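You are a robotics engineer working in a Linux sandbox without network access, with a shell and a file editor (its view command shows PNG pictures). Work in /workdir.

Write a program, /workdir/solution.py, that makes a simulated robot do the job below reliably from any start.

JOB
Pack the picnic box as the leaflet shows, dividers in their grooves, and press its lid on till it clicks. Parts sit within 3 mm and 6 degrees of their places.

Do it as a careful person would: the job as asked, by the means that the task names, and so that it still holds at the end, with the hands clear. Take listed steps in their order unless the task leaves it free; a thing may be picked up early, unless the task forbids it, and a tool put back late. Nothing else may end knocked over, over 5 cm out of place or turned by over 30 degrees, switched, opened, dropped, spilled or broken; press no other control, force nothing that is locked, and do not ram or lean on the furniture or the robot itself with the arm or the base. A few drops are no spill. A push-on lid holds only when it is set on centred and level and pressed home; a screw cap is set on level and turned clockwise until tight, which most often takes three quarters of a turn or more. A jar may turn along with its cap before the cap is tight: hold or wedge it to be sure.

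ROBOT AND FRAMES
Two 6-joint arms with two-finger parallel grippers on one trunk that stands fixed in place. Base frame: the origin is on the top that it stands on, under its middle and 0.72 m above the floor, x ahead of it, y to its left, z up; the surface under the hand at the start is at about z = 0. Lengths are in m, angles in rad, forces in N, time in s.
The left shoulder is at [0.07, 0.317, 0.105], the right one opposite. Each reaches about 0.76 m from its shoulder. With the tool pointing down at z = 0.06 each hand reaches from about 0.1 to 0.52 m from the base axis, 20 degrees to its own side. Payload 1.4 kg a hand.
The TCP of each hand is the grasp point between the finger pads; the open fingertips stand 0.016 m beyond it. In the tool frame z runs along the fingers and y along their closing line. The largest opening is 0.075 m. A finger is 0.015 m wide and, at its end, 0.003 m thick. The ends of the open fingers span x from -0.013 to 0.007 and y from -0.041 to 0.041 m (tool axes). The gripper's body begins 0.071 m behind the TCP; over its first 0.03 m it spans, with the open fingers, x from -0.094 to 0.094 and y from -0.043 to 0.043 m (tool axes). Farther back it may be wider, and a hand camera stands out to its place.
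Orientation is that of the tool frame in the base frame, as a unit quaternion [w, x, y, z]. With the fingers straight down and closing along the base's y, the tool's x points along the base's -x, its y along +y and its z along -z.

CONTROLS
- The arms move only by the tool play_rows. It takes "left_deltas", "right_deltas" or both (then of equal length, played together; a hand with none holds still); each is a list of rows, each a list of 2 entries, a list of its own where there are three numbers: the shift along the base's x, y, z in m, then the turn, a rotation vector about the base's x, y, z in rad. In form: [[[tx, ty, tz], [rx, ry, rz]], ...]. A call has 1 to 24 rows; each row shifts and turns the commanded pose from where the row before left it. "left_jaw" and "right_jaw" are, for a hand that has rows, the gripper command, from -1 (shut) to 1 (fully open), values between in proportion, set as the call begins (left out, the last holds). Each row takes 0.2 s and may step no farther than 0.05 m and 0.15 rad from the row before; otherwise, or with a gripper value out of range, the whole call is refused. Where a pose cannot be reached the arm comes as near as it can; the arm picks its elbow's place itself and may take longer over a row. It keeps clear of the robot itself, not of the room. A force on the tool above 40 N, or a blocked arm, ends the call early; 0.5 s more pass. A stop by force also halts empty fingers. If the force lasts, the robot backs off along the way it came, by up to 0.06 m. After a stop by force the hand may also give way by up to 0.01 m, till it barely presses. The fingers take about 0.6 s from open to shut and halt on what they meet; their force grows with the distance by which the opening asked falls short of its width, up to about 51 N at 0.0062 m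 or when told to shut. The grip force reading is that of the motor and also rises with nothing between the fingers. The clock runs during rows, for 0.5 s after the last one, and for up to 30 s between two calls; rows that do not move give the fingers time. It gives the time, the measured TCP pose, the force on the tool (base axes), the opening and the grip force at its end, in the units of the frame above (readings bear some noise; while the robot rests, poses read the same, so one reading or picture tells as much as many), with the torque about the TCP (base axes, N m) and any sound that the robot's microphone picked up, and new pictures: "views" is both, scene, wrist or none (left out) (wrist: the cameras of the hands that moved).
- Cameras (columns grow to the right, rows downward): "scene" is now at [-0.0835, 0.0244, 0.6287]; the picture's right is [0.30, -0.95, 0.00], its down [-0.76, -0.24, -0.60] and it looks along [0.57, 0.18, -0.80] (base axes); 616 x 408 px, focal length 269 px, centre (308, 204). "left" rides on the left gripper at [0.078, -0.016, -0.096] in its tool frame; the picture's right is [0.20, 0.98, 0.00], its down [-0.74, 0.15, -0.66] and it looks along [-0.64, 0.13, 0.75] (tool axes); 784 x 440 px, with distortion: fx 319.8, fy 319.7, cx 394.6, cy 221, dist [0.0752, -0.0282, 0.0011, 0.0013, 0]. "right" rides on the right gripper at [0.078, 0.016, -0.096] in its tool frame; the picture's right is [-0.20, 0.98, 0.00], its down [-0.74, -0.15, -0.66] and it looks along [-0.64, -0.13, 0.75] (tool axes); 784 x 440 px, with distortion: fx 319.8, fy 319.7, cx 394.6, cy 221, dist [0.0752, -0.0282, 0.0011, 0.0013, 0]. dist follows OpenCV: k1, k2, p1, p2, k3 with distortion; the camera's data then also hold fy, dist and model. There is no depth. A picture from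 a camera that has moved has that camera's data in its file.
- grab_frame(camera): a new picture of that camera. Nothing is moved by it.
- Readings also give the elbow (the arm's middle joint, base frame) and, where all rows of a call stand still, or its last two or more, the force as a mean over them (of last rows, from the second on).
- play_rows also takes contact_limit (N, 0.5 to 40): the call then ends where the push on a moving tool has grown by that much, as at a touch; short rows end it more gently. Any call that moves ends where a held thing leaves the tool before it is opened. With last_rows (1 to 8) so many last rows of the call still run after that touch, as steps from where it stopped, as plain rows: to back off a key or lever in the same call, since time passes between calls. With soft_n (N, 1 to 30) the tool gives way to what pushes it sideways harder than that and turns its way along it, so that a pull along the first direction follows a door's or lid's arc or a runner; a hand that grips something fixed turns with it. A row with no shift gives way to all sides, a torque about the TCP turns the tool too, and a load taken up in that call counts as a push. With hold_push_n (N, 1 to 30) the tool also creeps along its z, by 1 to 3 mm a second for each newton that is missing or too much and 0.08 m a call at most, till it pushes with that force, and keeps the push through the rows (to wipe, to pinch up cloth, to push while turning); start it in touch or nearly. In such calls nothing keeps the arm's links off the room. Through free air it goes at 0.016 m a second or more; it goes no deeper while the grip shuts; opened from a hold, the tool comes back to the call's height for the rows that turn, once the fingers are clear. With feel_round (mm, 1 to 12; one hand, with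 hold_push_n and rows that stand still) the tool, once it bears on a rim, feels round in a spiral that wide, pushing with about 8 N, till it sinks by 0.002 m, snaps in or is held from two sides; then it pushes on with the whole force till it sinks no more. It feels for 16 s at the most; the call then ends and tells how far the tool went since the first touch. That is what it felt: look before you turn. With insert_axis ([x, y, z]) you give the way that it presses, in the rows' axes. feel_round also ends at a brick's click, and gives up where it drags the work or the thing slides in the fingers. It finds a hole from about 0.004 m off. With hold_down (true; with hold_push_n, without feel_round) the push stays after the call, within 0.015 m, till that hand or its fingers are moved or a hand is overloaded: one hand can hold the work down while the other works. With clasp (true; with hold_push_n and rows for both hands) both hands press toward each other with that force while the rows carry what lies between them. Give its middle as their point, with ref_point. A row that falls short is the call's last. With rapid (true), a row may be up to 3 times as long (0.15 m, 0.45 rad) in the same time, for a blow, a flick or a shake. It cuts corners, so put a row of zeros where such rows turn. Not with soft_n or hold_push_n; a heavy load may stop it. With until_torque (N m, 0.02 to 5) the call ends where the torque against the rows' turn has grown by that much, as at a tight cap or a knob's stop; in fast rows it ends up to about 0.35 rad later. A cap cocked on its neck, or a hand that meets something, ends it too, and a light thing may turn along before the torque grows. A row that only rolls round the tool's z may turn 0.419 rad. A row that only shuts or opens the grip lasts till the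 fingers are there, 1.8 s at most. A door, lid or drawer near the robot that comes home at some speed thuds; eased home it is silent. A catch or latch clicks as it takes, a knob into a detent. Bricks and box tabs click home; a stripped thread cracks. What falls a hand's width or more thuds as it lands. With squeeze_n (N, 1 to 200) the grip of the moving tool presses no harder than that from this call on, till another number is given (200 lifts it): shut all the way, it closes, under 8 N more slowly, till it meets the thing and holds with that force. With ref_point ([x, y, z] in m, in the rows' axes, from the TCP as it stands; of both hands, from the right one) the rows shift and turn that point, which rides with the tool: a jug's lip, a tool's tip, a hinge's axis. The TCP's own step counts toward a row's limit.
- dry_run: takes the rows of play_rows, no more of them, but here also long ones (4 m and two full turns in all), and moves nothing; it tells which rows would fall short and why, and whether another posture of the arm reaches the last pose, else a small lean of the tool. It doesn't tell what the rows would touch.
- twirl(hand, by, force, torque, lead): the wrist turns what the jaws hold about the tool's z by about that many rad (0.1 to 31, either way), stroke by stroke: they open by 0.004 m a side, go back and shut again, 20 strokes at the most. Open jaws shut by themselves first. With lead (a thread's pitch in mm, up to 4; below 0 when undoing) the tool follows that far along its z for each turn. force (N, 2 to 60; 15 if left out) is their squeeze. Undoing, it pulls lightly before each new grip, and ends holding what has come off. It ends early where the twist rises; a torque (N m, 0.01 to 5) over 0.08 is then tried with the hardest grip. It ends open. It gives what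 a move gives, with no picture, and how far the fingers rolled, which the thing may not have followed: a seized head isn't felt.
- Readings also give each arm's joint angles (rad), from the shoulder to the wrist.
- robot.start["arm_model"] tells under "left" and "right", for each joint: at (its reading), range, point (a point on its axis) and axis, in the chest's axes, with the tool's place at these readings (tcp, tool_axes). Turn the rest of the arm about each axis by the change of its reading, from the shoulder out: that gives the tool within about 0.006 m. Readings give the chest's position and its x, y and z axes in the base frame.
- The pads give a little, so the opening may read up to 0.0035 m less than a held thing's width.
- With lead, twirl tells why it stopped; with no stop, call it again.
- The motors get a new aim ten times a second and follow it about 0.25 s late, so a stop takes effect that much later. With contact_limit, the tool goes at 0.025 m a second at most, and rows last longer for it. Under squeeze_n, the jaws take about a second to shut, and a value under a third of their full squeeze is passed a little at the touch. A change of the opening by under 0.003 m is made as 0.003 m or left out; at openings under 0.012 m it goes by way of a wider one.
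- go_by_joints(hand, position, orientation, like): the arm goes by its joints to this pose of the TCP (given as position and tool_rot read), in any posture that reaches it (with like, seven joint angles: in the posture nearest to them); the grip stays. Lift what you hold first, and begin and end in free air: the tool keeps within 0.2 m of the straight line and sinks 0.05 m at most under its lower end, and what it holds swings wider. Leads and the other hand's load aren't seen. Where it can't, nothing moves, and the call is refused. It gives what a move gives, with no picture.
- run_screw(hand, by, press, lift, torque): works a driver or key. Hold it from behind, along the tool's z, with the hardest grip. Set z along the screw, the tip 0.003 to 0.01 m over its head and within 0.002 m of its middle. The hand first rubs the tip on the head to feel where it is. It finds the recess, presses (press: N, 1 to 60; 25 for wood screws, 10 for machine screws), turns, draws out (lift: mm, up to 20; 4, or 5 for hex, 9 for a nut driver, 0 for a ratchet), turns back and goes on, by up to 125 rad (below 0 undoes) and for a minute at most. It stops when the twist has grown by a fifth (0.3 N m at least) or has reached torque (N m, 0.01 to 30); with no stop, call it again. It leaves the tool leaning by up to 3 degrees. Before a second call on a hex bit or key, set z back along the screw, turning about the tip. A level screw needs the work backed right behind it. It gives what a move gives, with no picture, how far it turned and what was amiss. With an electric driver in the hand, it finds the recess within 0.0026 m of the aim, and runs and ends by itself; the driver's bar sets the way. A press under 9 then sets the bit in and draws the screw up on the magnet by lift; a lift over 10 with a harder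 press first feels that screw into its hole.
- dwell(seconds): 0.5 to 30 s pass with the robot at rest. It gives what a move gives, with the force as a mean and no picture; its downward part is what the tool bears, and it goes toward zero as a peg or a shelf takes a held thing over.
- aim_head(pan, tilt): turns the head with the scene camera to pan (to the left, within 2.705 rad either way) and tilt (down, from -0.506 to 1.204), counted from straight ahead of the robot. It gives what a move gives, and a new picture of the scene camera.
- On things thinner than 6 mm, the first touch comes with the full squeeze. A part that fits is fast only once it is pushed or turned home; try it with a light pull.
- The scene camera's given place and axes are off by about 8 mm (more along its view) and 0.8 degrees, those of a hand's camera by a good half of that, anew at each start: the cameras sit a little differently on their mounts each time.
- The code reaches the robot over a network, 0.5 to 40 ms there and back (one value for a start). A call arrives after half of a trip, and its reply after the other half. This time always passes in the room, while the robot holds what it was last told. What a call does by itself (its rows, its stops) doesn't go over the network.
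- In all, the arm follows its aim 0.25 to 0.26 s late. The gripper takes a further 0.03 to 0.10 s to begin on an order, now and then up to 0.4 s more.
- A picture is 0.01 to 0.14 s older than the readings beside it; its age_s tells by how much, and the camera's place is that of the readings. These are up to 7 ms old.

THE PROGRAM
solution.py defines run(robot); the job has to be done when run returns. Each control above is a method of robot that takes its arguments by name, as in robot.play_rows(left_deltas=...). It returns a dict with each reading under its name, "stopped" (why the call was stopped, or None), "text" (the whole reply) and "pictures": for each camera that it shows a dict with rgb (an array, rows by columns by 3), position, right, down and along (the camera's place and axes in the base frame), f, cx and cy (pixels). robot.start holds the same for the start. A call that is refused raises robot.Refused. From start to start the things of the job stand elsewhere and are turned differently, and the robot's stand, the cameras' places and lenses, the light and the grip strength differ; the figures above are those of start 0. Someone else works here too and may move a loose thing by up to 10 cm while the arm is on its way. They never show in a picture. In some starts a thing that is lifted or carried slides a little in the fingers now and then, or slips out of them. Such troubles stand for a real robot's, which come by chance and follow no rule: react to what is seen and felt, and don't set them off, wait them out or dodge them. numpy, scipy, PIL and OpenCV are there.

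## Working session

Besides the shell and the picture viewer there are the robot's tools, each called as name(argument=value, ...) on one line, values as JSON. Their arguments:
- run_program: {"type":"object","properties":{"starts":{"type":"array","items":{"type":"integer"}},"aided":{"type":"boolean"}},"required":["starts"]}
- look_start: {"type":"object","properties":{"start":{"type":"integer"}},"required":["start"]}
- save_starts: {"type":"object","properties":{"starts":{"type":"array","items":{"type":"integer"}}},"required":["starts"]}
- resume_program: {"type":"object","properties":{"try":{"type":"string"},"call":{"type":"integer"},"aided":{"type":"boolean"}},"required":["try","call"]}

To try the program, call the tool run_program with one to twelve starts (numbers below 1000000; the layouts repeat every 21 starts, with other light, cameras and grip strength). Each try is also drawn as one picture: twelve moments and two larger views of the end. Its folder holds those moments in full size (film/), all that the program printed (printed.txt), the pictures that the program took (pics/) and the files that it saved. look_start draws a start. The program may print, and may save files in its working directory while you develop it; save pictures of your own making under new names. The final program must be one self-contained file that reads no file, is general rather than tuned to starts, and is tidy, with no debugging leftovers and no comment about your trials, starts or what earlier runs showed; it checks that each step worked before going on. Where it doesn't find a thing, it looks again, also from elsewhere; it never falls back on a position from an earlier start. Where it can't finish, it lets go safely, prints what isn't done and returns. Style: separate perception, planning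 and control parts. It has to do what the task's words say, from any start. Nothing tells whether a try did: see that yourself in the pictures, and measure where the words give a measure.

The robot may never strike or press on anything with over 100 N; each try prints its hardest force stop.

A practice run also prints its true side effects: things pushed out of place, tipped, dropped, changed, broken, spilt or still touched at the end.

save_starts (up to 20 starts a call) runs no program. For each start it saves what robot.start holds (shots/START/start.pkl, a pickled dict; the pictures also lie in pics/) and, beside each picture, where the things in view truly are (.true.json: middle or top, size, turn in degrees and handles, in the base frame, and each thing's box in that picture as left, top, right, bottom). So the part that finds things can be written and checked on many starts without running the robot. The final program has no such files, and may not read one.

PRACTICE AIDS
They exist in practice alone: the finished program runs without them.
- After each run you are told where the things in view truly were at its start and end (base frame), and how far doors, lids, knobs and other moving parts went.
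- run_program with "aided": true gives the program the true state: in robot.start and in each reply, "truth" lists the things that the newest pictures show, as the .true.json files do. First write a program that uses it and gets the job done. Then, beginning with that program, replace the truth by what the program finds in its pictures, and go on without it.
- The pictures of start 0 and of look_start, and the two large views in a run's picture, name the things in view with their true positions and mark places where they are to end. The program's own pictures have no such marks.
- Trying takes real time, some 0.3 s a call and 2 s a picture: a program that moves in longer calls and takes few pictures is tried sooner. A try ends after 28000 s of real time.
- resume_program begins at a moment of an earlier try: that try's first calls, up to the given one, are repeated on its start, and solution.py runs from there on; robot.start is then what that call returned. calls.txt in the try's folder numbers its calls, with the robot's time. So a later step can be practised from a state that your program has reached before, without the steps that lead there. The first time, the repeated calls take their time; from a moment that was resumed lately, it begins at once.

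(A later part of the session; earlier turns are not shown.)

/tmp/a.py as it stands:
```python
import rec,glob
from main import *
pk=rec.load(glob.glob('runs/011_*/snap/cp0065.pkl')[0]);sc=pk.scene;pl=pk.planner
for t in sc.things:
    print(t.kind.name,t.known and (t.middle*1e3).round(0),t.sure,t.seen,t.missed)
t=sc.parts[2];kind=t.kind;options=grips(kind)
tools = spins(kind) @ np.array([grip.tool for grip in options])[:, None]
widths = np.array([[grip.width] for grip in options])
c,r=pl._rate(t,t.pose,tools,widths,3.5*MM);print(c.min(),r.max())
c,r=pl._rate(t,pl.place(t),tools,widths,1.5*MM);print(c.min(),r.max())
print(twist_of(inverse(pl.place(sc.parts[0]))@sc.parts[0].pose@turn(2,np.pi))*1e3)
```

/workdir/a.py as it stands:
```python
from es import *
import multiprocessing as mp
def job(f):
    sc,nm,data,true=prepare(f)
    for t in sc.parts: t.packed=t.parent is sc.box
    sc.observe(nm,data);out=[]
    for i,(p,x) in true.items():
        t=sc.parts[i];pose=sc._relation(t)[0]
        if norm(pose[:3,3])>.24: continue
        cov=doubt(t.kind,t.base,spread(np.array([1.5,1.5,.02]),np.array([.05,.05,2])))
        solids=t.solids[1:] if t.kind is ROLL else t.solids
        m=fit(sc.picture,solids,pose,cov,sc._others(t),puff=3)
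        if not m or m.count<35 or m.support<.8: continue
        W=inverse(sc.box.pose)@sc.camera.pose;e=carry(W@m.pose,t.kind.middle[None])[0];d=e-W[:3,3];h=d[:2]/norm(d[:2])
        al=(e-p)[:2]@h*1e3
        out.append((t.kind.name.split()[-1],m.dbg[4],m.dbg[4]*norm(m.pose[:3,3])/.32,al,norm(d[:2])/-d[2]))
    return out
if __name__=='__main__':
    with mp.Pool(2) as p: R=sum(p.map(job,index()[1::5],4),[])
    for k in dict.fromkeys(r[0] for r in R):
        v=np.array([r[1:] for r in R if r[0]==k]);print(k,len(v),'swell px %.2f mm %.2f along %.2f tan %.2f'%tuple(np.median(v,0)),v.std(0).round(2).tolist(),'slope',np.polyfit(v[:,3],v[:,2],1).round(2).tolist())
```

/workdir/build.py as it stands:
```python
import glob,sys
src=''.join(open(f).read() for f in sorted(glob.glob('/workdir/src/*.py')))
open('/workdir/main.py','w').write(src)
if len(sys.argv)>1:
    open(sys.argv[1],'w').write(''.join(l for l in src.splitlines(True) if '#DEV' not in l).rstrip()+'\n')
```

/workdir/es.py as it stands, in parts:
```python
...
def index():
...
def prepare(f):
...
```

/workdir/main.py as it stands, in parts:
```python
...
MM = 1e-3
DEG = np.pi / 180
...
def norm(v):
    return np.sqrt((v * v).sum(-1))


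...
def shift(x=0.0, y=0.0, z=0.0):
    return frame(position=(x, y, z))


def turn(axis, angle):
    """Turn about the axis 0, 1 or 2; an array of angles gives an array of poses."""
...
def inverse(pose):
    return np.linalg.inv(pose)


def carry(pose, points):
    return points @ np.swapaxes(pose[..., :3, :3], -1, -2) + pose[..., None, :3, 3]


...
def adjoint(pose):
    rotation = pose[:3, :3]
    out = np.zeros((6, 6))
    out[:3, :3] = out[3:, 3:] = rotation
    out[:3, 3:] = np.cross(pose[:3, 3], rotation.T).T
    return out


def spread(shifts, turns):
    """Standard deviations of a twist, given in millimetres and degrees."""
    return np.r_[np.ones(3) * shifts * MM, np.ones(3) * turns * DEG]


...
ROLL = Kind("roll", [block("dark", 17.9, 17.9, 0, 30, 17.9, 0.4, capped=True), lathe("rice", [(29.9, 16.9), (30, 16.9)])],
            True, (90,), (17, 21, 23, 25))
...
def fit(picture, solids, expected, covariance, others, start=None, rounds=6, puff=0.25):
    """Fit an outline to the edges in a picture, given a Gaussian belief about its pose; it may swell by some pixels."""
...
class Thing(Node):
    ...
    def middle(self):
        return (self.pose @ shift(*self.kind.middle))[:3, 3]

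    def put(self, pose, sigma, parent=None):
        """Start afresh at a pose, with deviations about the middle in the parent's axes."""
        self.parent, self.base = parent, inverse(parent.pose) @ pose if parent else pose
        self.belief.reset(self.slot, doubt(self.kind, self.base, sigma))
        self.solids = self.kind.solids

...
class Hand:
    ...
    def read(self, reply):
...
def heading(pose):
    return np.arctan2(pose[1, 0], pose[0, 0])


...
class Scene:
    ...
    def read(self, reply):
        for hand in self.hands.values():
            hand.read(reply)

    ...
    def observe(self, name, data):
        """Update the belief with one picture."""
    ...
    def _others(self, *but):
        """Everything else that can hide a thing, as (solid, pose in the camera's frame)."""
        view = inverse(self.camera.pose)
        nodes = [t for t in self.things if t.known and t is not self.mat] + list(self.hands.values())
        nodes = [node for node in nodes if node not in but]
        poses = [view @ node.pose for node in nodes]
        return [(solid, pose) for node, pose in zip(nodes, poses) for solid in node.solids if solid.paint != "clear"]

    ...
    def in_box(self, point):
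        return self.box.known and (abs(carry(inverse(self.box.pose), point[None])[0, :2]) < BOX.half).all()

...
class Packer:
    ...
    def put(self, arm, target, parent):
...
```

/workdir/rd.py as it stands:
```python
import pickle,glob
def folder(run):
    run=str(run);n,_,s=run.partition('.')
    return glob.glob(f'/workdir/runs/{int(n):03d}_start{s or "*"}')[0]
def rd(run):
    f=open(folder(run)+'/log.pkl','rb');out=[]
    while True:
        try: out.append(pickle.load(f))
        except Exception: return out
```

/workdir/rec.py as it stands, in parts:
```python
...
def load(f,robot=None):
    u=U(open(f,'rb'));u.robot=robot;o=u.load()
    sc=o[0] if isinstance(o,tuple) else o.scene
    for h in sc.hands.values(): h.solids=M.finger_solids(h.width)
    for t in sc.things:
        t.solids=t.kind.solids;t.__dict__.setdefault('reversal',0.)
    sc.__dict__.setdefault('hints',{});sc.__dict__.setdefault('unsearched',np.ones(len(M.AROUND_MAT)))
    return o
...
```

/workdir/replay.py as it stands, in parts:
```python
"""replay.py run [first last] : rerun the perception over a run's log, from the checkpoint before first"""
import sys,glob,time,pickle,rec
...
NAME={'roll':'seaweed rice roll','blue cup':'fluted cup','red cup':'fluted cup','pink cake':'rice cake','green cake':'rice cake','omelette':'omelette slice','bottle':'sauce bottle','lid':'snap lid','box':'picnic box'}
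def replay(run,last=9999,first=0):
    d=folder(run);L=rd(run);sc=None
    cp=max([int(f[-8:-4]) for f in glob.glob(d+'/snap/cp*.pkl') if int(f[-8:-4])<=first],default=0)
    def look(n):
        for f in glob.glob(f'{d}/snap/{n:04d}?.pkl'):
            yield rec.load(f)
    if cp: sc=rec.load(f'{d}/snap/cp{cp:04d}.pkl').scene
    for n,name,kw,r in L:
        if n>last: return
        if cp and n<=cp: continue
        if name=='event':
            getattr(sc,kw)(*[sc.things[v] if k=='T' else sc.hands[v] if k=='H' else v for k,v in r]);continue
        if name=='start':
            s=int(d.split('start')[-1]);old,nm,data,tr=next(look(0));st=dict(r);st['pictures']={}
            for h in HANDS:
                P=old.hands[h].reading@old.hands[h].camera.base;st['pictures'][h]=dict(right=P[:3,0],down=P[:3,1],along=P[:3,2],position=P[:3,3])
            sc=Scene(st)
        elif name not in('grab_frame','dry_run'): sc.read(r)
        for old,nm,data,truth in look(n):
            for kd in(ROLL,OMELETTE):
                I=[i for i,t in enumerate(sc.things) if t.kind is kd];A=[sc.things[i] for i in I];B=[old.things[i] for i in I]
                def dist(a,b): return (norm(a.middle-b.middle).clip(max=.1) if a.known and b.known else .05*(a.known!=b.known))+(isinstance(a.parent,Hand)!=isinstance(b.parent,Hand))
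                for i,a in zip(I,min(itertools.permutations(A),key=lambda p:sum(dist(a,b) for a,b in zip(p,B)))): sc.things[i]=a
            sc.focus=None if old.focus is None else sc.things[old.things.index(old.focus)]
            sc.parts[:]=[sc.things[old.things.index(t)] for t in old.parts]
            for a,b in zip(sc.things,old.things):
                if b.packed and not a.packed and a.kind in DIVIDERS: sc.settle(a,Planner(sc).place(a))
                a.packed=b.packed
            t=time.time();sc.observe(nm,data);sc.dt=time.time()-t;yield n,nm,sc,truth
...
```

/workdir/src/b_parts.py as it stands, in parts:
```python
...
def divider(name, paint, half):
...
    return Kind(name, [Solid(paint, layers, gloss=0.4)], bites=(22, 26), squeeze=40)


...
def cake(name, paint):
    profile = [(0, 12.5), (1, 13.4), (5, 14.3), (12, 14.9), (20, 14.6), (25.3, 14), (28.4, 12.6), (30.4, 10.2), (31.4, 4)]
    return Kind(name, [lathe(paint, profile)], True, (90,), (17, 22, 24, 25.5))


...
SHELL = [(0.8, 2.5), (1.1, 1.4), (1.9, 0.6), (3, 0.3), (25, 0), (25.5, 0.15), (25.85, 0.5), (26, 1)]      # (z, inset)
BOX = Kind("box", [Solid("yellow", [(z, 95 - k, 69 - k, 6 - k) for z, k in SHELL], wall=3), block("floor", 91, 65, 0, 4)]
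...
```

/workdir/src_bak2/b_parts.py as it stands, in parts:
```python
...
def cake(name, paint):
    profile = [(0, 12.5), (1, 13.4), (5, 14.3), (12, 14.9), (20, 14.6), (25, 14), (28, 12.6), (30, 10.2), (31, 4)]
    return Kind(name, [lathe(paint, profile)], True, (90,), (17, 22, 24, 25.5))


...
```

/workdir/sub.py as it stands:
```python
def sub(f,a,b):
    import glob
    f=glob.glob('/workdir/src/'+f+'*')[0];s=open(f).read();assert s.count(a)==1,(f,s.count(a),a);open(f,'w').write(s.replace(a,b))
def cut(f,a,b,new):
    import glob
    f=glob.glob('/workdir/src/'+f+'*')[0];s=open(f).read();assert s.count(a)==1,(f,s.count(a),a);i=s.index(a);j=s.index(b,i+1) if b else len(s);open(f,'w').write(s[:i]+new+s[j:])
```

```bash
cd /workdir && python3 - <<'E'
from sub import *
sub('b','''SHELL = [(0.8, 2.5), (1.1, 1.4), (1.9, 0.6), (3, 0.3), (25, 0), (25.5, 0.15), (25.85, 0.5), (26, 1)]''','''SHELL = [(0.2, 2.5), (0.5, 1.4), (1.3, 0.6), (2.4, 0.3), (24.4, 0), (24.9, 0.15), (25.25, 0.5), (25.4, 1)]''')
sub('b','''layers = [(0, half, 0.6, 0), (0.9, half, 1.4, 0), (21.2, half, 1.4, 0), (34, half - 11.9, 1.4, 0)]''','''layers = [(0, half, 1.4, 0), (21, half, 1.4, 0), (33.2, half - 11.3, 1.4, 0), (33.9, half - 12, 0.8, 0)]''')
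sub('b','''(25.3, 14), (28.4, 12.6), (30.4, 10.2), (31.4, 4)]''','''(25, 14), (28, 12.6), (30, 10.2), (31, 4)]''')
E
python3 build.py; time python3 a.py;  python3 - <<'E'
from replay import *
last=None
try:
  for n,nm,sc,tr in replay('34.80',260):
    cur=[(t.middle[:2]*100).round().astype(int).tolist()+[int(t.sure)] if t.known else None for t in sc.things if t.kind is ROLL]
    if cur!=last: print(n,cur)
    last=cur
except Exception as e: print(e)
E
```

```text
roll 270 swell px 0.20 mm 0.12 along 0.39 tan 0.73 [0.17, 0.1, 0.54, 0.34] slope [0.39, 0.13]
cup 66 swell px 0.40 mm 0.26 along -0.24 tan 0.51 [0.34, 0.2, 0.49, 0.29] slope [0.59, -0.52]
cake 39 swell px 0.19 mm 0.12 along 0.08 tan 0.50 [0.15, 0.09, 0.6, 0.15] slope [1.48, -0.52]
omelette 31 swell px -0.34 mm -0.22 along 0.12 tan 0.51 [0.13, 0.07, 0.53, 0.23] slope [0.4, -0.07]
bottle 10 swell px 0.30 mm 0.18 along 0.31 tan 0.68 [0.12, 0.08, 0.76, 0.23] slope [0.86, -0.27]
0 [[28, 35, 0], [14, 20, 0], [24, 14, 0], None]
3 [[28, 36, 0], [14, 20, 0], [24, 14, 0], None]
6 [[28, 36, 0], [15, 20, 0], [24, 14, 0], None]
9 [[27, 36, 0], [14, 20, 0], [24, 15, 0], None]
37 [[27, 36, 0], [14, 20, 0], [23, 15, 0], None]
93 [[27, 36, 0], [14, 20, 0], [24, 15, 0], None]
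99 [[28, 35, 0], [14, 20, 0], [24, 14, 0], None]
130 [[28, 35, 0], [15, 20, 0], [24, 14, 0], None]
143 [[28, 35, 1], [14, 20, 1], [24, 14, 1], None]
147 [[28, 35, 1], [15, 20, 1], [24, 14, 1], None]
158 [[28, 35, 1], [41, -6, 1], [24, 14, 1], None]
183 [[24, 3, 1], [41, -6, 1], [24, 14, 1], None]
203 [[24, 3, 1], [41, -6, 1], [41, -10, 1], None]
221 [[24, 3, 1], [41, -6, 1], [40, -10, 1], None]
232 [[41, -15, 1], [41, -6, 1], [40, -10, 1], None]
234 [[41, -14, 1], [41, -6, 1], [40, -10, 1], None]
243 [[41, -14, 1], [41, -6, 1], [41, -10, 1], None]
246 [[41, -14, 1], [41, -6, 1], [40, -10, 1], None]
249 [[41, -14, 1], [41, -6, 1], [40, -10, 1], [11, 2, 0]]
250 [[41, -14, 1], [41, -6, 1], [40, -10, 1], None]
253 [[41, -14, 1], [41, -6, 1], [40, -10, 1], [21, 38, 0]]
256 [[41, -14, 1], [41, -6, 1], [40, -10, 1], [21, 39, 1]]
real	1m5.327s
user	2m4.835s
sys	0m1.632s
```

```bash
cd /workdir && python3 - <<'E'
from sub import *
s=open('replay.py').read()
s=s.replace("            sc.focus=None if","""            for a,b in zip(sc.things,old.things):
                if b.known and b.sure and not b.parent and a.kind.small and not a.parent and not(a.known and norm(a.middle-b.middle)<.02): a.put(b.pose,spread(3,4));a.sure=True;a.seen,a.missed=sc.count,-1
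            sc.focus=None if""")
open('replay.py','w').write(s)
E
time python3 ev.py e3 34.19 34.64 34.69 34.74 34.75 34.80 2>&1 | tail -16
```

```text
ValueError: matmul: Input operand 0 does not have enough dimensions (has 0, gufunc core with signature (n?,k),(k,m?)->(n?,m?) requires 1)
34.19
## e3
  box 706 sup 0.909 snug 0.705 wide 0.042 <.75: 0.020;  long  539 sup 0.942 snug 0.774 wide 0.000 <.75: 0.030;  short 304 sup 0.889 snug 0.663 wide 0.013 <.75: 0.059;
  held roll     n 84 along  1.15±1.10 side -0.39±0.47 z -1.09±0.80 rms 1.70 >1.8: 0.19 max 6.4
  held cup      n 29 along -0.50±0.62 side  0.33±0.58 z  0.25±0.51 rms 1.05 >1.8: 0.00 max 1.6
  held cake     n 18 along  0.35±0.59 side  0.11±0.54 z -0.73±0.72 rms 0.88 >1.8: 0.00 max 1.4
  held omelette n 33 along -0.38±0.62 side -0.25±0.79 z  0.63±1.55 rms 1.10 >1.8: 0.09 max 2.0
  held bottle   n  6 along -0.11±0.54 side  0.34±0.58 z -0.31±0.66 rms 0.87 >1.8: 0.00 max 1.3
  held lid      n 24 along  0.01±0.45 side  0.74±0.90 z  0.00±0.00 rms 1.25 >1.8: 0.08 max 2.1
  box  roll     n 96 along  0.73±0.51 side -0.08±0.55 z -0.74±0.36 rms 1.05 >1.8: 0.02 max 3.1
  box  cup      n 44 along  0.19±0.60 side  0.03±0.54 z  0.42±0.33 rms 0.83 >1.8: 0.02 max 2.1
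  box  cake     n 66 along  0.32±0.58 side  0.05±0.47 z  0.15±0.49 rms 0.81 >1.8: 0.03 max 2.4
  box  omelette n 38 along  0.11±0.48 side  0.01±0.48 z -1.10±0.35 rms 0.69 >1.8: 0.03 max 2.0
  box  bottle   n 19 along  0.03±0.54 side  0.11±0.58 z -0.77±0.35 rms 0.80 >1.8: 0.00 max 1.4
  box  lid      n  5 along -1.02±0.50 side  0.62±0.40 z  0.00±0.00 rms 1.35 >1.8: 0.20 max 2.0
real	7m41.116s
user	14m2.291s
sys	0m3.402s
```

```bash
cd /workdir && cat > eh.py <<'E'
"""eh.py: held things above the box: depth (scale cue) bias and residuals by edge class at the true pose"""
from es import *
import multiprocessing as mp
def job(f):
    sc,nm,data,truth=rec.load(f);h=sc.hands[nm];t=h.held
    if t is None or not t.kind.small or not sc.in_box(t.middle) or t.middle[2]<.048: return []
    sc,nm,data,true=prepare(f);h=sc.hands[nm];t=h.held
    for q in sc.parts: q.packed=q.parent is sc.box
    sc.observe(nm,data);b=[x for x in truth if x['name']=='picnic box'][0]
    yaw=b['yaw']+180*round((heading(sc.box.pose)/DEG-b['yaw'])/180);TB=shift(*b['centre'][:2],.006)@turn(2,yaw*DEG)
    c=[carry(sc.box.pose@inverse(TB),np.array([x['centre']]))[0] for x in truth if x['name']==NAME.get(t.kind.name,t.kind.name)]
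    if not c: return []
    p=min(c,key=lambda q:norm(q-t.middle));eye=sc.camera.pose[:3,3];d=(t.middle-eye)/norm(t.middle-eye)
    if norm(p-t.middle)>.006: return []
    est=(t.middle-p)@d
    pose=inverse(sc.camera.pose)@shift(*-est*d)@t.pose;dl=t.pose[:3,:3].T@d
    C=np.diag(spread(1.,1.5)**2);C[:3,:3]-=np.outer(dl,dl)*(MM**2*.9999);A=adjoint(shift(*t.kind.middle));
    m=fit(sc.picture,t.solids,pose,A@C@A.T,sc._others(t),puff=3)
    if not m or m.support<.7: return []
    o,e,st,miss,sw=m.dbg;r=(miss+sw)*norm(pose[:3,3])/.32;ok=(st>.1)&(abs(miss)<1.5);z=o.points[:,2]/t.kind.height
    cl=[(o.paints=='rice')|((z>.85)&(o.paints!='dark')),(z>.12)&(z<.85),z<=.12]
    return [(t.kind.name.split()[-1],est*1e3,sw*norm(pose[:3,3])/.32,*[np.median(r[ok&c]) if (ok&c).sum()>3 else np.nan for c in cl],(h.girth-h.width)*1e3)]
if __name__=='__main__':
    with mp.Pool(2) as p: R=sum(p.map(job,index(),4),[])
    for k in dict.fromkeys(r[0] for r in R):
        v=np.array([r[1:] for r in R if r[0]==k]);print(k,len(v),'depth err %.2f swell %.2f top %.2f side %.2f foot %.2f dent %.1f'%tuple(np.nanmedian(v,0)),np.nanstd(v,0).round(2).tolist())
E
time python3 eh.py 2>&1 | tail; python3 es.py s4 5
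```

```text
roll 87 depth err 0.85 swell -0.13 top -0.13 side -0.06 foot -0.14 dent 2.3 [0.83, 0.14, 0.14, 0.2, 0.15, 0.27]
cup 47 depth err -0.37 swell 0.21 top 0.20 side 0.40 foot -0.00 dent 1.2 [0.92, 0.12, 0.12, 0.16, 0.14, 0.59]
cake 71 depth err 0.97 swell -0.12 top -0.16 side -0.06 foot -0.16 dent 2.8 [1.0, 0.18, 0.17, 0.2, 0.16, 0.83]
omelette 77 depth err -0.36 swell -0.07 top -0.06 side -0.05 foot -0.08 dent 1.9 [1.64, 0.16, 0.16, 0.19, 0.14, 0.45]
bottle 24 depth err -0.17 swell 0.07 top 0.07 side 0.08 foot 0.06 dent 0.5 [0.69, 0.06, 0.06, 0.06, 0.07, 0.12]
788
## s4
  box 158 sup 0.904 snug 0.673 wide 0.139 <.75: 0.000;  long  151 sup 0.955 snug 0.797 wide 0.000 <.75: 0.020;  short 133 sup 0.904 snug 0.701 wide 0.000 <.75: 0.060;
  box  roll     n440 along  0.22±0.43 side -0.21±0.50 z  0.03±0.05 rms 0.73 >1.8: 0.00 max 2.3
  box  cup      n163 along -0.05±0.51 side -0.12±0.44 z  0.03±0.05 rms 0.69 >1.8: 0.00 max 1.4
  box  cake     n 99 along  0.29±0.51 side -0.11±0.50 z  0.04±0.04 rms 0.78 >1.8: 0.00 max 1.6
  box  omelette n 46 along -0.02±0.48 side -0.12±0.37 z -0.02±0.03 rms 0.62 >1.8: 0.00 max 1.3
  box  bottle   n 15 along -0.27±0.48 side -0.02±0.62 z  0.00±0.03 rms 0.83 >1.8: 0.00 max 1.4
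real	2m28.225s
user	4m43.135s
sys	0m5.101s
```

```bash
cd /workdir && ls && wc -l src/*.py && cat src/b_parts.py
```

```text
__pycache__
a.py
b.py
ba0.py
bt.py
build.py
cal.py
cb.py
col.py
crop.py
dev.py
e.py
e.txt
e2.txt
eh.py
es.py
ev
ev.py
fin.py
fing.py
fit0.py
held.py
inh.py
jt.py
jw.py
lag.py
lag2.py
ld.py
lg.py
lg.sh
main.py
mon.txt
mont.py
pics
pk.py
probe.py
rd.py
rec.py
rect.py
rel.py
replay.py
runs
rv.py
shots
smoke.py
snap.py
sol_rec.py
solution.py
src
src_bak1
src_bak2
start0
sub.py
sv.py
t_fing.py
t_fing2.py
t_log.py
t_plan.py
t_scene.py
tr.py
tune.py
v
viz.py
x_drag.py
zm.py
zoom.py
    91 src/a_geom.py
   264 src/b_parts.py
   270 src/c_image.py
   694 src/d_scene.py
   418 src/e_plan.py
   628 src/f_control.py
  2365 total
# ======================================================================================
# Catalogue: the robot's build, the parts, and the plan on the leaflet
# ======================================================================================

# Hue in degrees, saturation (below 0 for cool hues) and value, as (none, full, full, none) bounds.
PAINTS = {
    "mat": (None, (-0.6, -0.45, 0.2, 0.33), (0.15, 0.25, 0.85, 1.0)),
    "paper": (None, (-0.3, -0.2, 0.25, 0.38), (0.4, 0.55, 2, 3)),
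    "rice": (None, (-0.3, -0.2, 0.36, 0.5), (0.3, 0.45, 2, 3)),
    "grey": (None, (-0.6, -0.4, 0.5, 1.0), (-1, 0, 0.33, 0.48)),
    "dark": (None, None, (-1, 0, 0.2, 0.32)),
    "yellow": ((31, 37, 58, 66), (0.5, 0.68, 2, 3), (0.12, 0.22, 2, 3)),
    "shell": ((28, 35, 58, 68), (0.22, 0.45, 2, 3), (0.12, 0.22, 2, 3)),
    "rim": ((25, 33, 60, 75), (0.12, 0.5, 2, 3), (0.2, 0.32, 2, 3)),
    "orange": ((12, 18, 29, 34), (0.62, 0.76, 2, 3), (0.15, 0.28, 2, 3)),
    "red": ((-20, -10, 12, 19), (0.5, 0.64, 2, 3), (0.1, 0.2, 2, 3)),
    "pink": ((-30, -15, 14, 23), (0.15, 0.25, 0.56, 0.68), (0.14, 0.28, 2, 3)),
    "lime": ((55, 63, 90, 105), (0.25, 0.38, 0.8, 0.95), (0.1, 0.2, 2, 3)),
    "green": ((58, 68, 125, 140), (0.35, 0.52, 2, 3), (0.06, 0.12, 0.65, 0.85)),
    "teal": ((140, 150, 180, 190), (-3, -2, -0.45, -0.3), (0.08, 0.15, 0.7, 0.9)),
    "blue": ((180, 195, 235, 250), (-3, -2, -0.28, -0.15), (0.05, 0.1, 0.55, 0.7)),
}
SHADES = {"rice": 1, "dark": -1, "grey": -1, "blue": -1}    # paints that are lighter or darker than what lies round them
MAT_COLOUR, LID_VEIL = np.array([150.0, 160.0, 160.0]), np.array([60.0, 58.0, 55.0])


class Solid:
    """A convex piece, stacked from rounded rectangles (z, half x, half y, corner[, x, y]) in mm.

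    With a wall it is hollow and open at the top. Its faces across y mirror their background, and so
    show no outline, when they are seen at a sine below its gloss. One that blends has the box's own paint.
    """

    def __init__(self, paint, layers, wall=0.0, at=(0, 0), capped=False, gloss=0.0, blends=False):
        self.paint, self.wall, self.capped, self.gloss, self.blends = paint, wall * MM, capped, gloss, blends
        self.layers, self.offset = np.array([(*row, *at)[:6] for row in layers], float) * MM, np.eye(4)
        angle = np.concatenate([np.linspace(k, k + 1, 9) for k in range(4)]) * np.pi / 2
        side = np.repeat([(1, 1), (-1, 1), (-1, -1), (1, -1)], 9, axis=0)
        ring = np.c_[np.cos(angle), np.sin(angle)]
        points = np.vstack([np.c_[side * (hx - r, hy - r) + ring * r + (x, y), np.full(36, z)]
                            for z, hx, hy, r, x, y in self.layers])
        hull = ConvexHull(points)
        self.points = points[hull.vertices]
        self.planes = np.unique(hull.equations.round(6), axis=0)
        self.low, self.high = points.min(0), points.max(0)
        self.centre, self.radius = (self.low + self.high) / 2, norm(self.high - self.low) / 2
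        face, corner = np.nonzero(hull.neighbors > np.arange(len(hull.neighbors))[:, None])
        edges = points[hull.simplices[face[:, None], (corner[:, None] + (1, 2)) % 3]]
        sides = hull.equations[np.c_[face, hull.neighbors[face, corner]], :3]
        twist = (np.cross(sides[:, 0], sides[:, 1]) * (edges[:, 1] - edges[:, 0])).sum(1)
        sides[twist < 0] = sides[twist < 0, ::-1]
        self.edges, self.sides = edges[abs(twist) > 1e-8], sides[abs(twist) > 1e-8]
        z, hx, hy, r = layers[-1][:4]
        inset = wall - max(self.high[0] / MM - hx, 0)
        self.mouth = Solid(paint, [(z - k, hx - inset, hy - inset, r - inset) for k in (0.5, 0.4)]) if wall else None

    def placed(self, offset):
        """A copy for the eye, as a piece of something else that it rides on."""
        other = copy.copy(self)
        other.offset = offset
        return other

    def warped(self, warp):
        """A copy for the eye, deformed by an affine map."""
        other, back = copy.copy(self), inverse(warp)
        other.points, other.edges = carry(warp, self.points), carry(warp, self.edges)
        other.sides, other.planes = self.sides @ back[:3, :3], self.planes @ back
        other.mouth = self.mouth and self.mouth.warped(warp)
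        return other

    def distance(self, points):
        """Signed distance of points from the surface."""
        z = points[..., 2]
        hx, hy, r, x, y = (np.interp(z, self.layers[:, 0], c) for c in self.layers.T[1:])
        side = _corner_distance(abs(points[..., 0] - x) - hx + r, abs(points[..., 1] - y) - hy + r) - r
        if self.wall:
            side = abs(side + self.wall / 2) - self.wall / 2
        return _corner_distance(side, np.maximum(z - self.high[2], self.low[2] - z))

    def blocks(self, eye, points, margin):
        """Which sight lines from the eye to the points pass through this piece."""
        room = margin - self.planes[:, :3] @ eye - self.planes[:, 3]
        rate = (points - eye) @ self.planes[:, :3].T
        with np.errstate(divide="ignore", invalid="ignore"):
            reach = room / rate
        enter, leave = np.where(rate < 0, reach, 0).max(1), np.where(rate > 0, reach, 1).min(1).clip(max=1)
        hit = enter < leave
        if self.wall:
            hit &= (leave < 1) | (self.distance(eye + (points - eye) * enter[:, None]) < 2 * margin + 0.5 * MM)
        return hit


def _corner_distance(a, b):
    return np.hypot(a.clip(0), b.clip(0)) + np.maximum(a, b).clip(max=0)


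def block(paint, hx, hy, low, high, corner=0.0, edge=0.0, **more):
    """A box or cylinder whose top and bottom edges are rounded by edge."""
    arc = [(edge * (1 - np.cos(a)), edge * (1 - np.sin(a))) for a in np.linspace(0, np.pi / 2, 4 if edge else 1)]
    rows = [(low + up, cut) for up, cut in arc] + [(high - up, cut) for up, cut in arc[::-1]]
    return Solid(paint, [(z, hx - cut, hy - cut, max(corner - cut, 0)) for z, cut in rows], **more)


def lathe(paint, profile, **more):
    return Solid(paint, [(z, r, r, r) for z, r in profile], **more)


@dataclass(eq=False)
class Kind:
    """A sort of thing. Its origin is the middle of its foot; a flat one is held across its y axis."""
    name: str
    solids: list
    is_round: bool = False
    topples: tuple = ()     # angles about its y axis at which it can also rest
    bites: tuple = ()       # heights in mm at which the pads may take it, the best first
    squeeze: float = 0.0    # grip force in N; soft food has none set, and is held by a slight dent

    def __post_init__(self):
        self.points = np.vstack([s.points for s in self.solids])
        self.half = self.points.max(0)[:2]
        self.height = self.points[:, 2].max()
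        self.middle = np.array([0, 0, self.height / 2])
        self.radius = norm(self.points - self.middle).max()
        self.flip = shift(*self.middle) @ turn(1, np.pi) @ shift(*-self.middle)
        self.small = self.radius < 35 * MM
        self.mark = max(self.solids, key=lambda s: (s.paint in PAINTS, s.high[2]))    # the piece it is spotted by


def divider(name, paint, half):
    layers = [(0, half, 1.4, 0), (21, half, 1.4, 0), (33.2, half - 11.3, 1.4, 0), (33.9, half - 12, 0.8, 0)]
    return Kind(name, [Solid(paint, layers, gloss=0.4)], bites=(22, 26), squeeze=40)


def cup(name, paint):
    flutes, floor = lathe("clear", [(0, 17), (23, 22.4)], wall=4), lathe("floor", [(0.5, 16), (1.5, 16)])
    return Kind(name, [lathe(paint, [(0, 18), (22.7, 23.3)], wall=1.1), flutes, floor], True, bites=(14, 18), squeeze=4)


def cake(name, paint):
    profile = [(0, 12.5), (1, 13.4), (5, 14.3), (12, 14.9), (20, 14.6), (25, 14), (28, 12.6), (30, 10.2), (31, 4)]
    return Kind(name, [lathe(paint, profile)], True, (90,), (17, 22, 24, 25.5))


def lid_rim():
    """Four bars, each the hull of the skirt that goes over the box and the flange that rests on it."""
    section = [(0, 0, 1.5), (6, 0, 5.6), (8.2, 0, 5.6), (9, 1.2, 5.6)]
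    bars = []
    for side in (-1, 1):
        bars.append(Solid("rim", [(z, 96.7, (b - a) / 2, 0, 0, side * (72.7 - (a + b) / 2)) for z, a, b in section]))
        bars.append(Solid("rim", [(z, (b - a) / 2, 70.9, 0, side * (98.9 - (a + b) / 2), 0) for z, a, b in section]))
    return bars


# Pieces painted "plain" or "floor" hide what lies behind them but are not fitted; "clear" ones are only obstacles.
MAT = Kind("mat", [block("mat", 400, 150, 0, 6)])
LEAFLET = Kind("leaflet", [block("paper", 209, 1, 0, 297)])
RACK = Kind("rack", [block("plain", 102, 42, 0, 12)])
CLOTH = Kind("cloth", [block("clear", 65, 65, 0, 45, 65, 20)], True)
RIBS = [(89.6, 19, 2.4, 4.5), (-89.6, 19, 2.4, 4.5), (15.8, 12.2, 4.5, 2.8), (15.8, -63.5, 4.5, 2.5)]
SHELL = [(0.2, 2.5), (0.5, 1.4), (1.3, 0.6), (2.4, 0.3), (24.4, 0), (24.9, 0.15), (25.25, 0.5), (25.4, 1)]      # (z, inset)
BOX = Kind("box", [Solid("yellow", [(z, 95 - k, 69 - k, 6 - k) for z, k in SHELL], wall=3), block("floor", 91, 65, 0, 4)]
           + [block("floor", hx, hy, 3, 25, at=(x, y)) for x, y, hx, hy in RIBS])
LID = Kind("lid", [block("yellow", 25, 8, 30.8, 49, 3.2, 3.2), *lid_rim(), block("clear", 96, 70, 9, 31)],
           bites=(40, 43, 45.5), squeeze=45)
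LONG_DIVIDER, SHORT_DIVIDER = divider("long divider", "green", 91.5), divider("short divider", "orange", 41)
ROLL = Kind("roll", [block("dark", 17.9, 17.9, 0, 30, 17.9, 0.4, capped=True), lathe("rice", [(29.9, 16.9), (30, 16.9)])],
            True, (90,), (17, 21, 23, 25))
BLUE_CUP, RED_CUP = cup("blue cup", "blue"), cup("red cup", "red")
PINK_CAKE, GREEN_CAKE = cake("pink cake", "pink"), cake("green cake", "lime")
OMELETTE = Kind("omelette", [block("yellow", 9.55, 21.1, 0, 29, 5, 4.8, blends=True)], False, (90,), (16, 20, 23))
BOTTLE = Kind("bottle", [lathe("dark", [(0, 9.2), (1.1, 10.3), (26, 10.3), (28, 8)]),
                         lathe("red", [(28, 6.9), (38, 6.9), (39, 6)])], True, (90,), (18, 22), 10)
TRUNK = [block("clear", 55, 55, 0, 50, 55), block("clear", 28, 28, 0, 600, 28)]
FOOT = [block("clear", 64, 64, 0, 150, 64), block("clear", 45, 105, 0, 15)]
COUNTER = block("clear", 1200, 300, 0, 210, at=(0, 660))    # the kitchen units behind the table, in the mat's frame
FLOOR, CUP_FLOOR = 4 * MM, 4 * MM
LID_HOLLOW = np.array([93, 67]) * MM
DIVIDERS, CAKES = (LONG_DIVIDER, SHORT_DIVIDER), (PINK_CAKE, GREEN_CAKE)
RACK_FLOOR = 9 * MM
AROUND_MAT = np.mgrid[-0.45:0.46:0.03, -0.3:0.19:0.03, 0.02:0.03].reshape(3, -1).T     # where parts are looked for

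# The leaflet, in its order: (part, place along and across the box in mm, turn in degrees).
PLAN = [(LONG_DIVIDER, 0, 19, 0), (SHORT_DIVIDER, 15.8, -24.5, 90),
        (ROLL, -63, 43.5, 0), (ROLL, -21, 43.5, 0), (ROLL, 21, 43.5, 0), (ROLL, 63, 43.5, 0),
        (BLUE_CUP, -64, -25, 0), (RED_CUP, -13, -25, 0), (PINK_CAKE, -64, -25, 0), (GREEN_CAKE, -13, -25, 0),
        (OMELETTE, 32.3, -25, 0), (OMELETTE, 54.2, -25, 0), (BOTTLE, 79, -25, 0)]

# A finger's section along the tool's z, in mm: (z, back x, front x, inner y, outer y).
FINGER = np.array([(-62, -92, 7, 3.2, 24), (-47, -64, 7, 3.3, 23), (-32.4, -48, 5.7, 2.1, 16.9),
                   (-11.5, -29, 5.7, 0.7, 8), (2, -16.5, 5.7, -0.1, 5.5), (15.8, -3.2, 5.7, -0.1, 2.8)])
PALM = block("plain", 50, 46, -95, -62, at=(-45, 0))
LIMBS = [(1, block("plain", 33, 33, -50, 200, 33)), (1, block("plain", 50, 50, 170, 310, 50)),       # (link, piece)
         (2, block("plain", 50, 50, -50, 290, 50)), (3, block("plain", 60, 60, -110, 50, 60)),
         (5, block("plain", 90, 50, -110, 0, 20, at=(-70, 0)))]
OPEN = 75 * MM
BITE = np.array([-1.3, 0, 10.5]) * MM   # the spot on the pads that is brought to a part


def finger_solids(width):
    solids = []
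    for side in (-1, 1):
        rows = [(z, (front - back) / 2, (outer - inner) / 2, 0, (front + back) / 2,
                 side * (outer + inner + width / MM) / 2) for z, back, front, inner, outer in FINGER]
        solids += [Solid("grey" if low[0] > -40 else "plain", (low, high)) for low, high in zip(rows, rows[1:])]
    return solids + [PALM]


HANDS = ("left", "right")
DOWN = frame(np.diag([-1.0, 1.0, -1.0]))


class Linkage:
    """The kinematics of one arm; all methods also take stacks of poses or joint angles."""

    AXES = (2, 1, 1, 1, 0, 2)
    LOW = np.array([-2.5, -1.535, 0.45, -1.535, -1.535, -2.059])
    HIGH = np.array([2.5, 2.059, 3.054, 1.535, 1.535, 2.059])
    SHOULDER, UPPER, FORE, BEND, WRIST = (0.02, 0, 0.105), 0.264, 0.2522, 0.24, 0.074
    SPAN = 0.504
    TOOL = DOWN @ shift(0.0446, 0, 0.166)

    def __init__(self, model):
        self.base = np.r_[model["point"][0][:2], 0.0]

    def links(self, joints):
        angles = np.moveaxis(joints - (0, 0, self.BEND, np.pi - self.BEND, 0, 0), -1, 0)
        offsets = (self.base, self.SHOULDER, (0, 0, self.UPPER), (0, 0, self.FORE), (0, 0, -self.WRIST), (0, 0, 0))
        moves = [shift(*offset) @ turn(axis, angle) for offset, axis, angle in zip(offsets, self.AXES, angles)]
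        return list(itertools.accumulate(moves, np.matmul))

    def tool(self, joints):
        return self.links(joints)[-1] @ self.TOOL

    def _planar(self, pose):
        """The arm's swing, the wrist's pose and pitch in the arm's plane, and the forearm's end from the shoulder."""
        wrist = pose @ inverse(self.TOOL)
        x, y, z = np.moveaxis(wrist[..., :3, 3] - self.base, -1, 0)
        swing = np.arctan2(y, x)
        rest = turn(2, -swing) @ wrist
        pitch = np.arctan2(rest[..., 0, 2], rest[..., 2, 2])
        out = np.hypot(x, y) + self.WRIST * np.sin(pitch) - self.SHOULDER[0]
        return swing, rest, pitch, out, z + self.WRIST * np.cos(pitch) - self.SHOULDER[2]

    def overreach(self, pose):
        """The level shift that brings a pose near enough for the elbow to stay bent."""
        swing, _, _, out, up = self._planar(pose)
        excess = (out - np.sqrt((self.SPAN ** 2 - up ** 2).clip(0))).clip(0)
        return -excess[..., None] * np.stack([np.cos(swing), np.sin(swing), 0 * swing], -1)

    def joints(self, pose):
        swing, rest, pitch, out, up = self._planar(pose)
        cosine = (out ** 2 + up ** 2 - self.UPPER ** 2 - self.FORE ** 2) / (2 * self.UPPER * self.FORE)
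        bend = np.arccos(np.clip(cosine, -1, 1))
        lean = np.arctan2(out, up) - np.arctan2(self.FORE * np.sin(bend), self.UPPER + self.FORE * np.cos(bend))
        elbow = bend + self.BEND
        return np.stack([swing, lean, elbow, np.pi + pitch - lean - elbow, -np.arcsin(rest[..., 1, 2].clip(-1, 1)),
                         np.arctan2(rest[..., 1, 0], rest[..., 1, 1])], -1)

    def slack(self, pose):
        """The least distance of a joint from its limit at this pose; below 0 when out of reach."""
        joints = self.joints(pose)
        return np.minimum(joints - self.LOW, self.HIGH - joints).min(-1)
```

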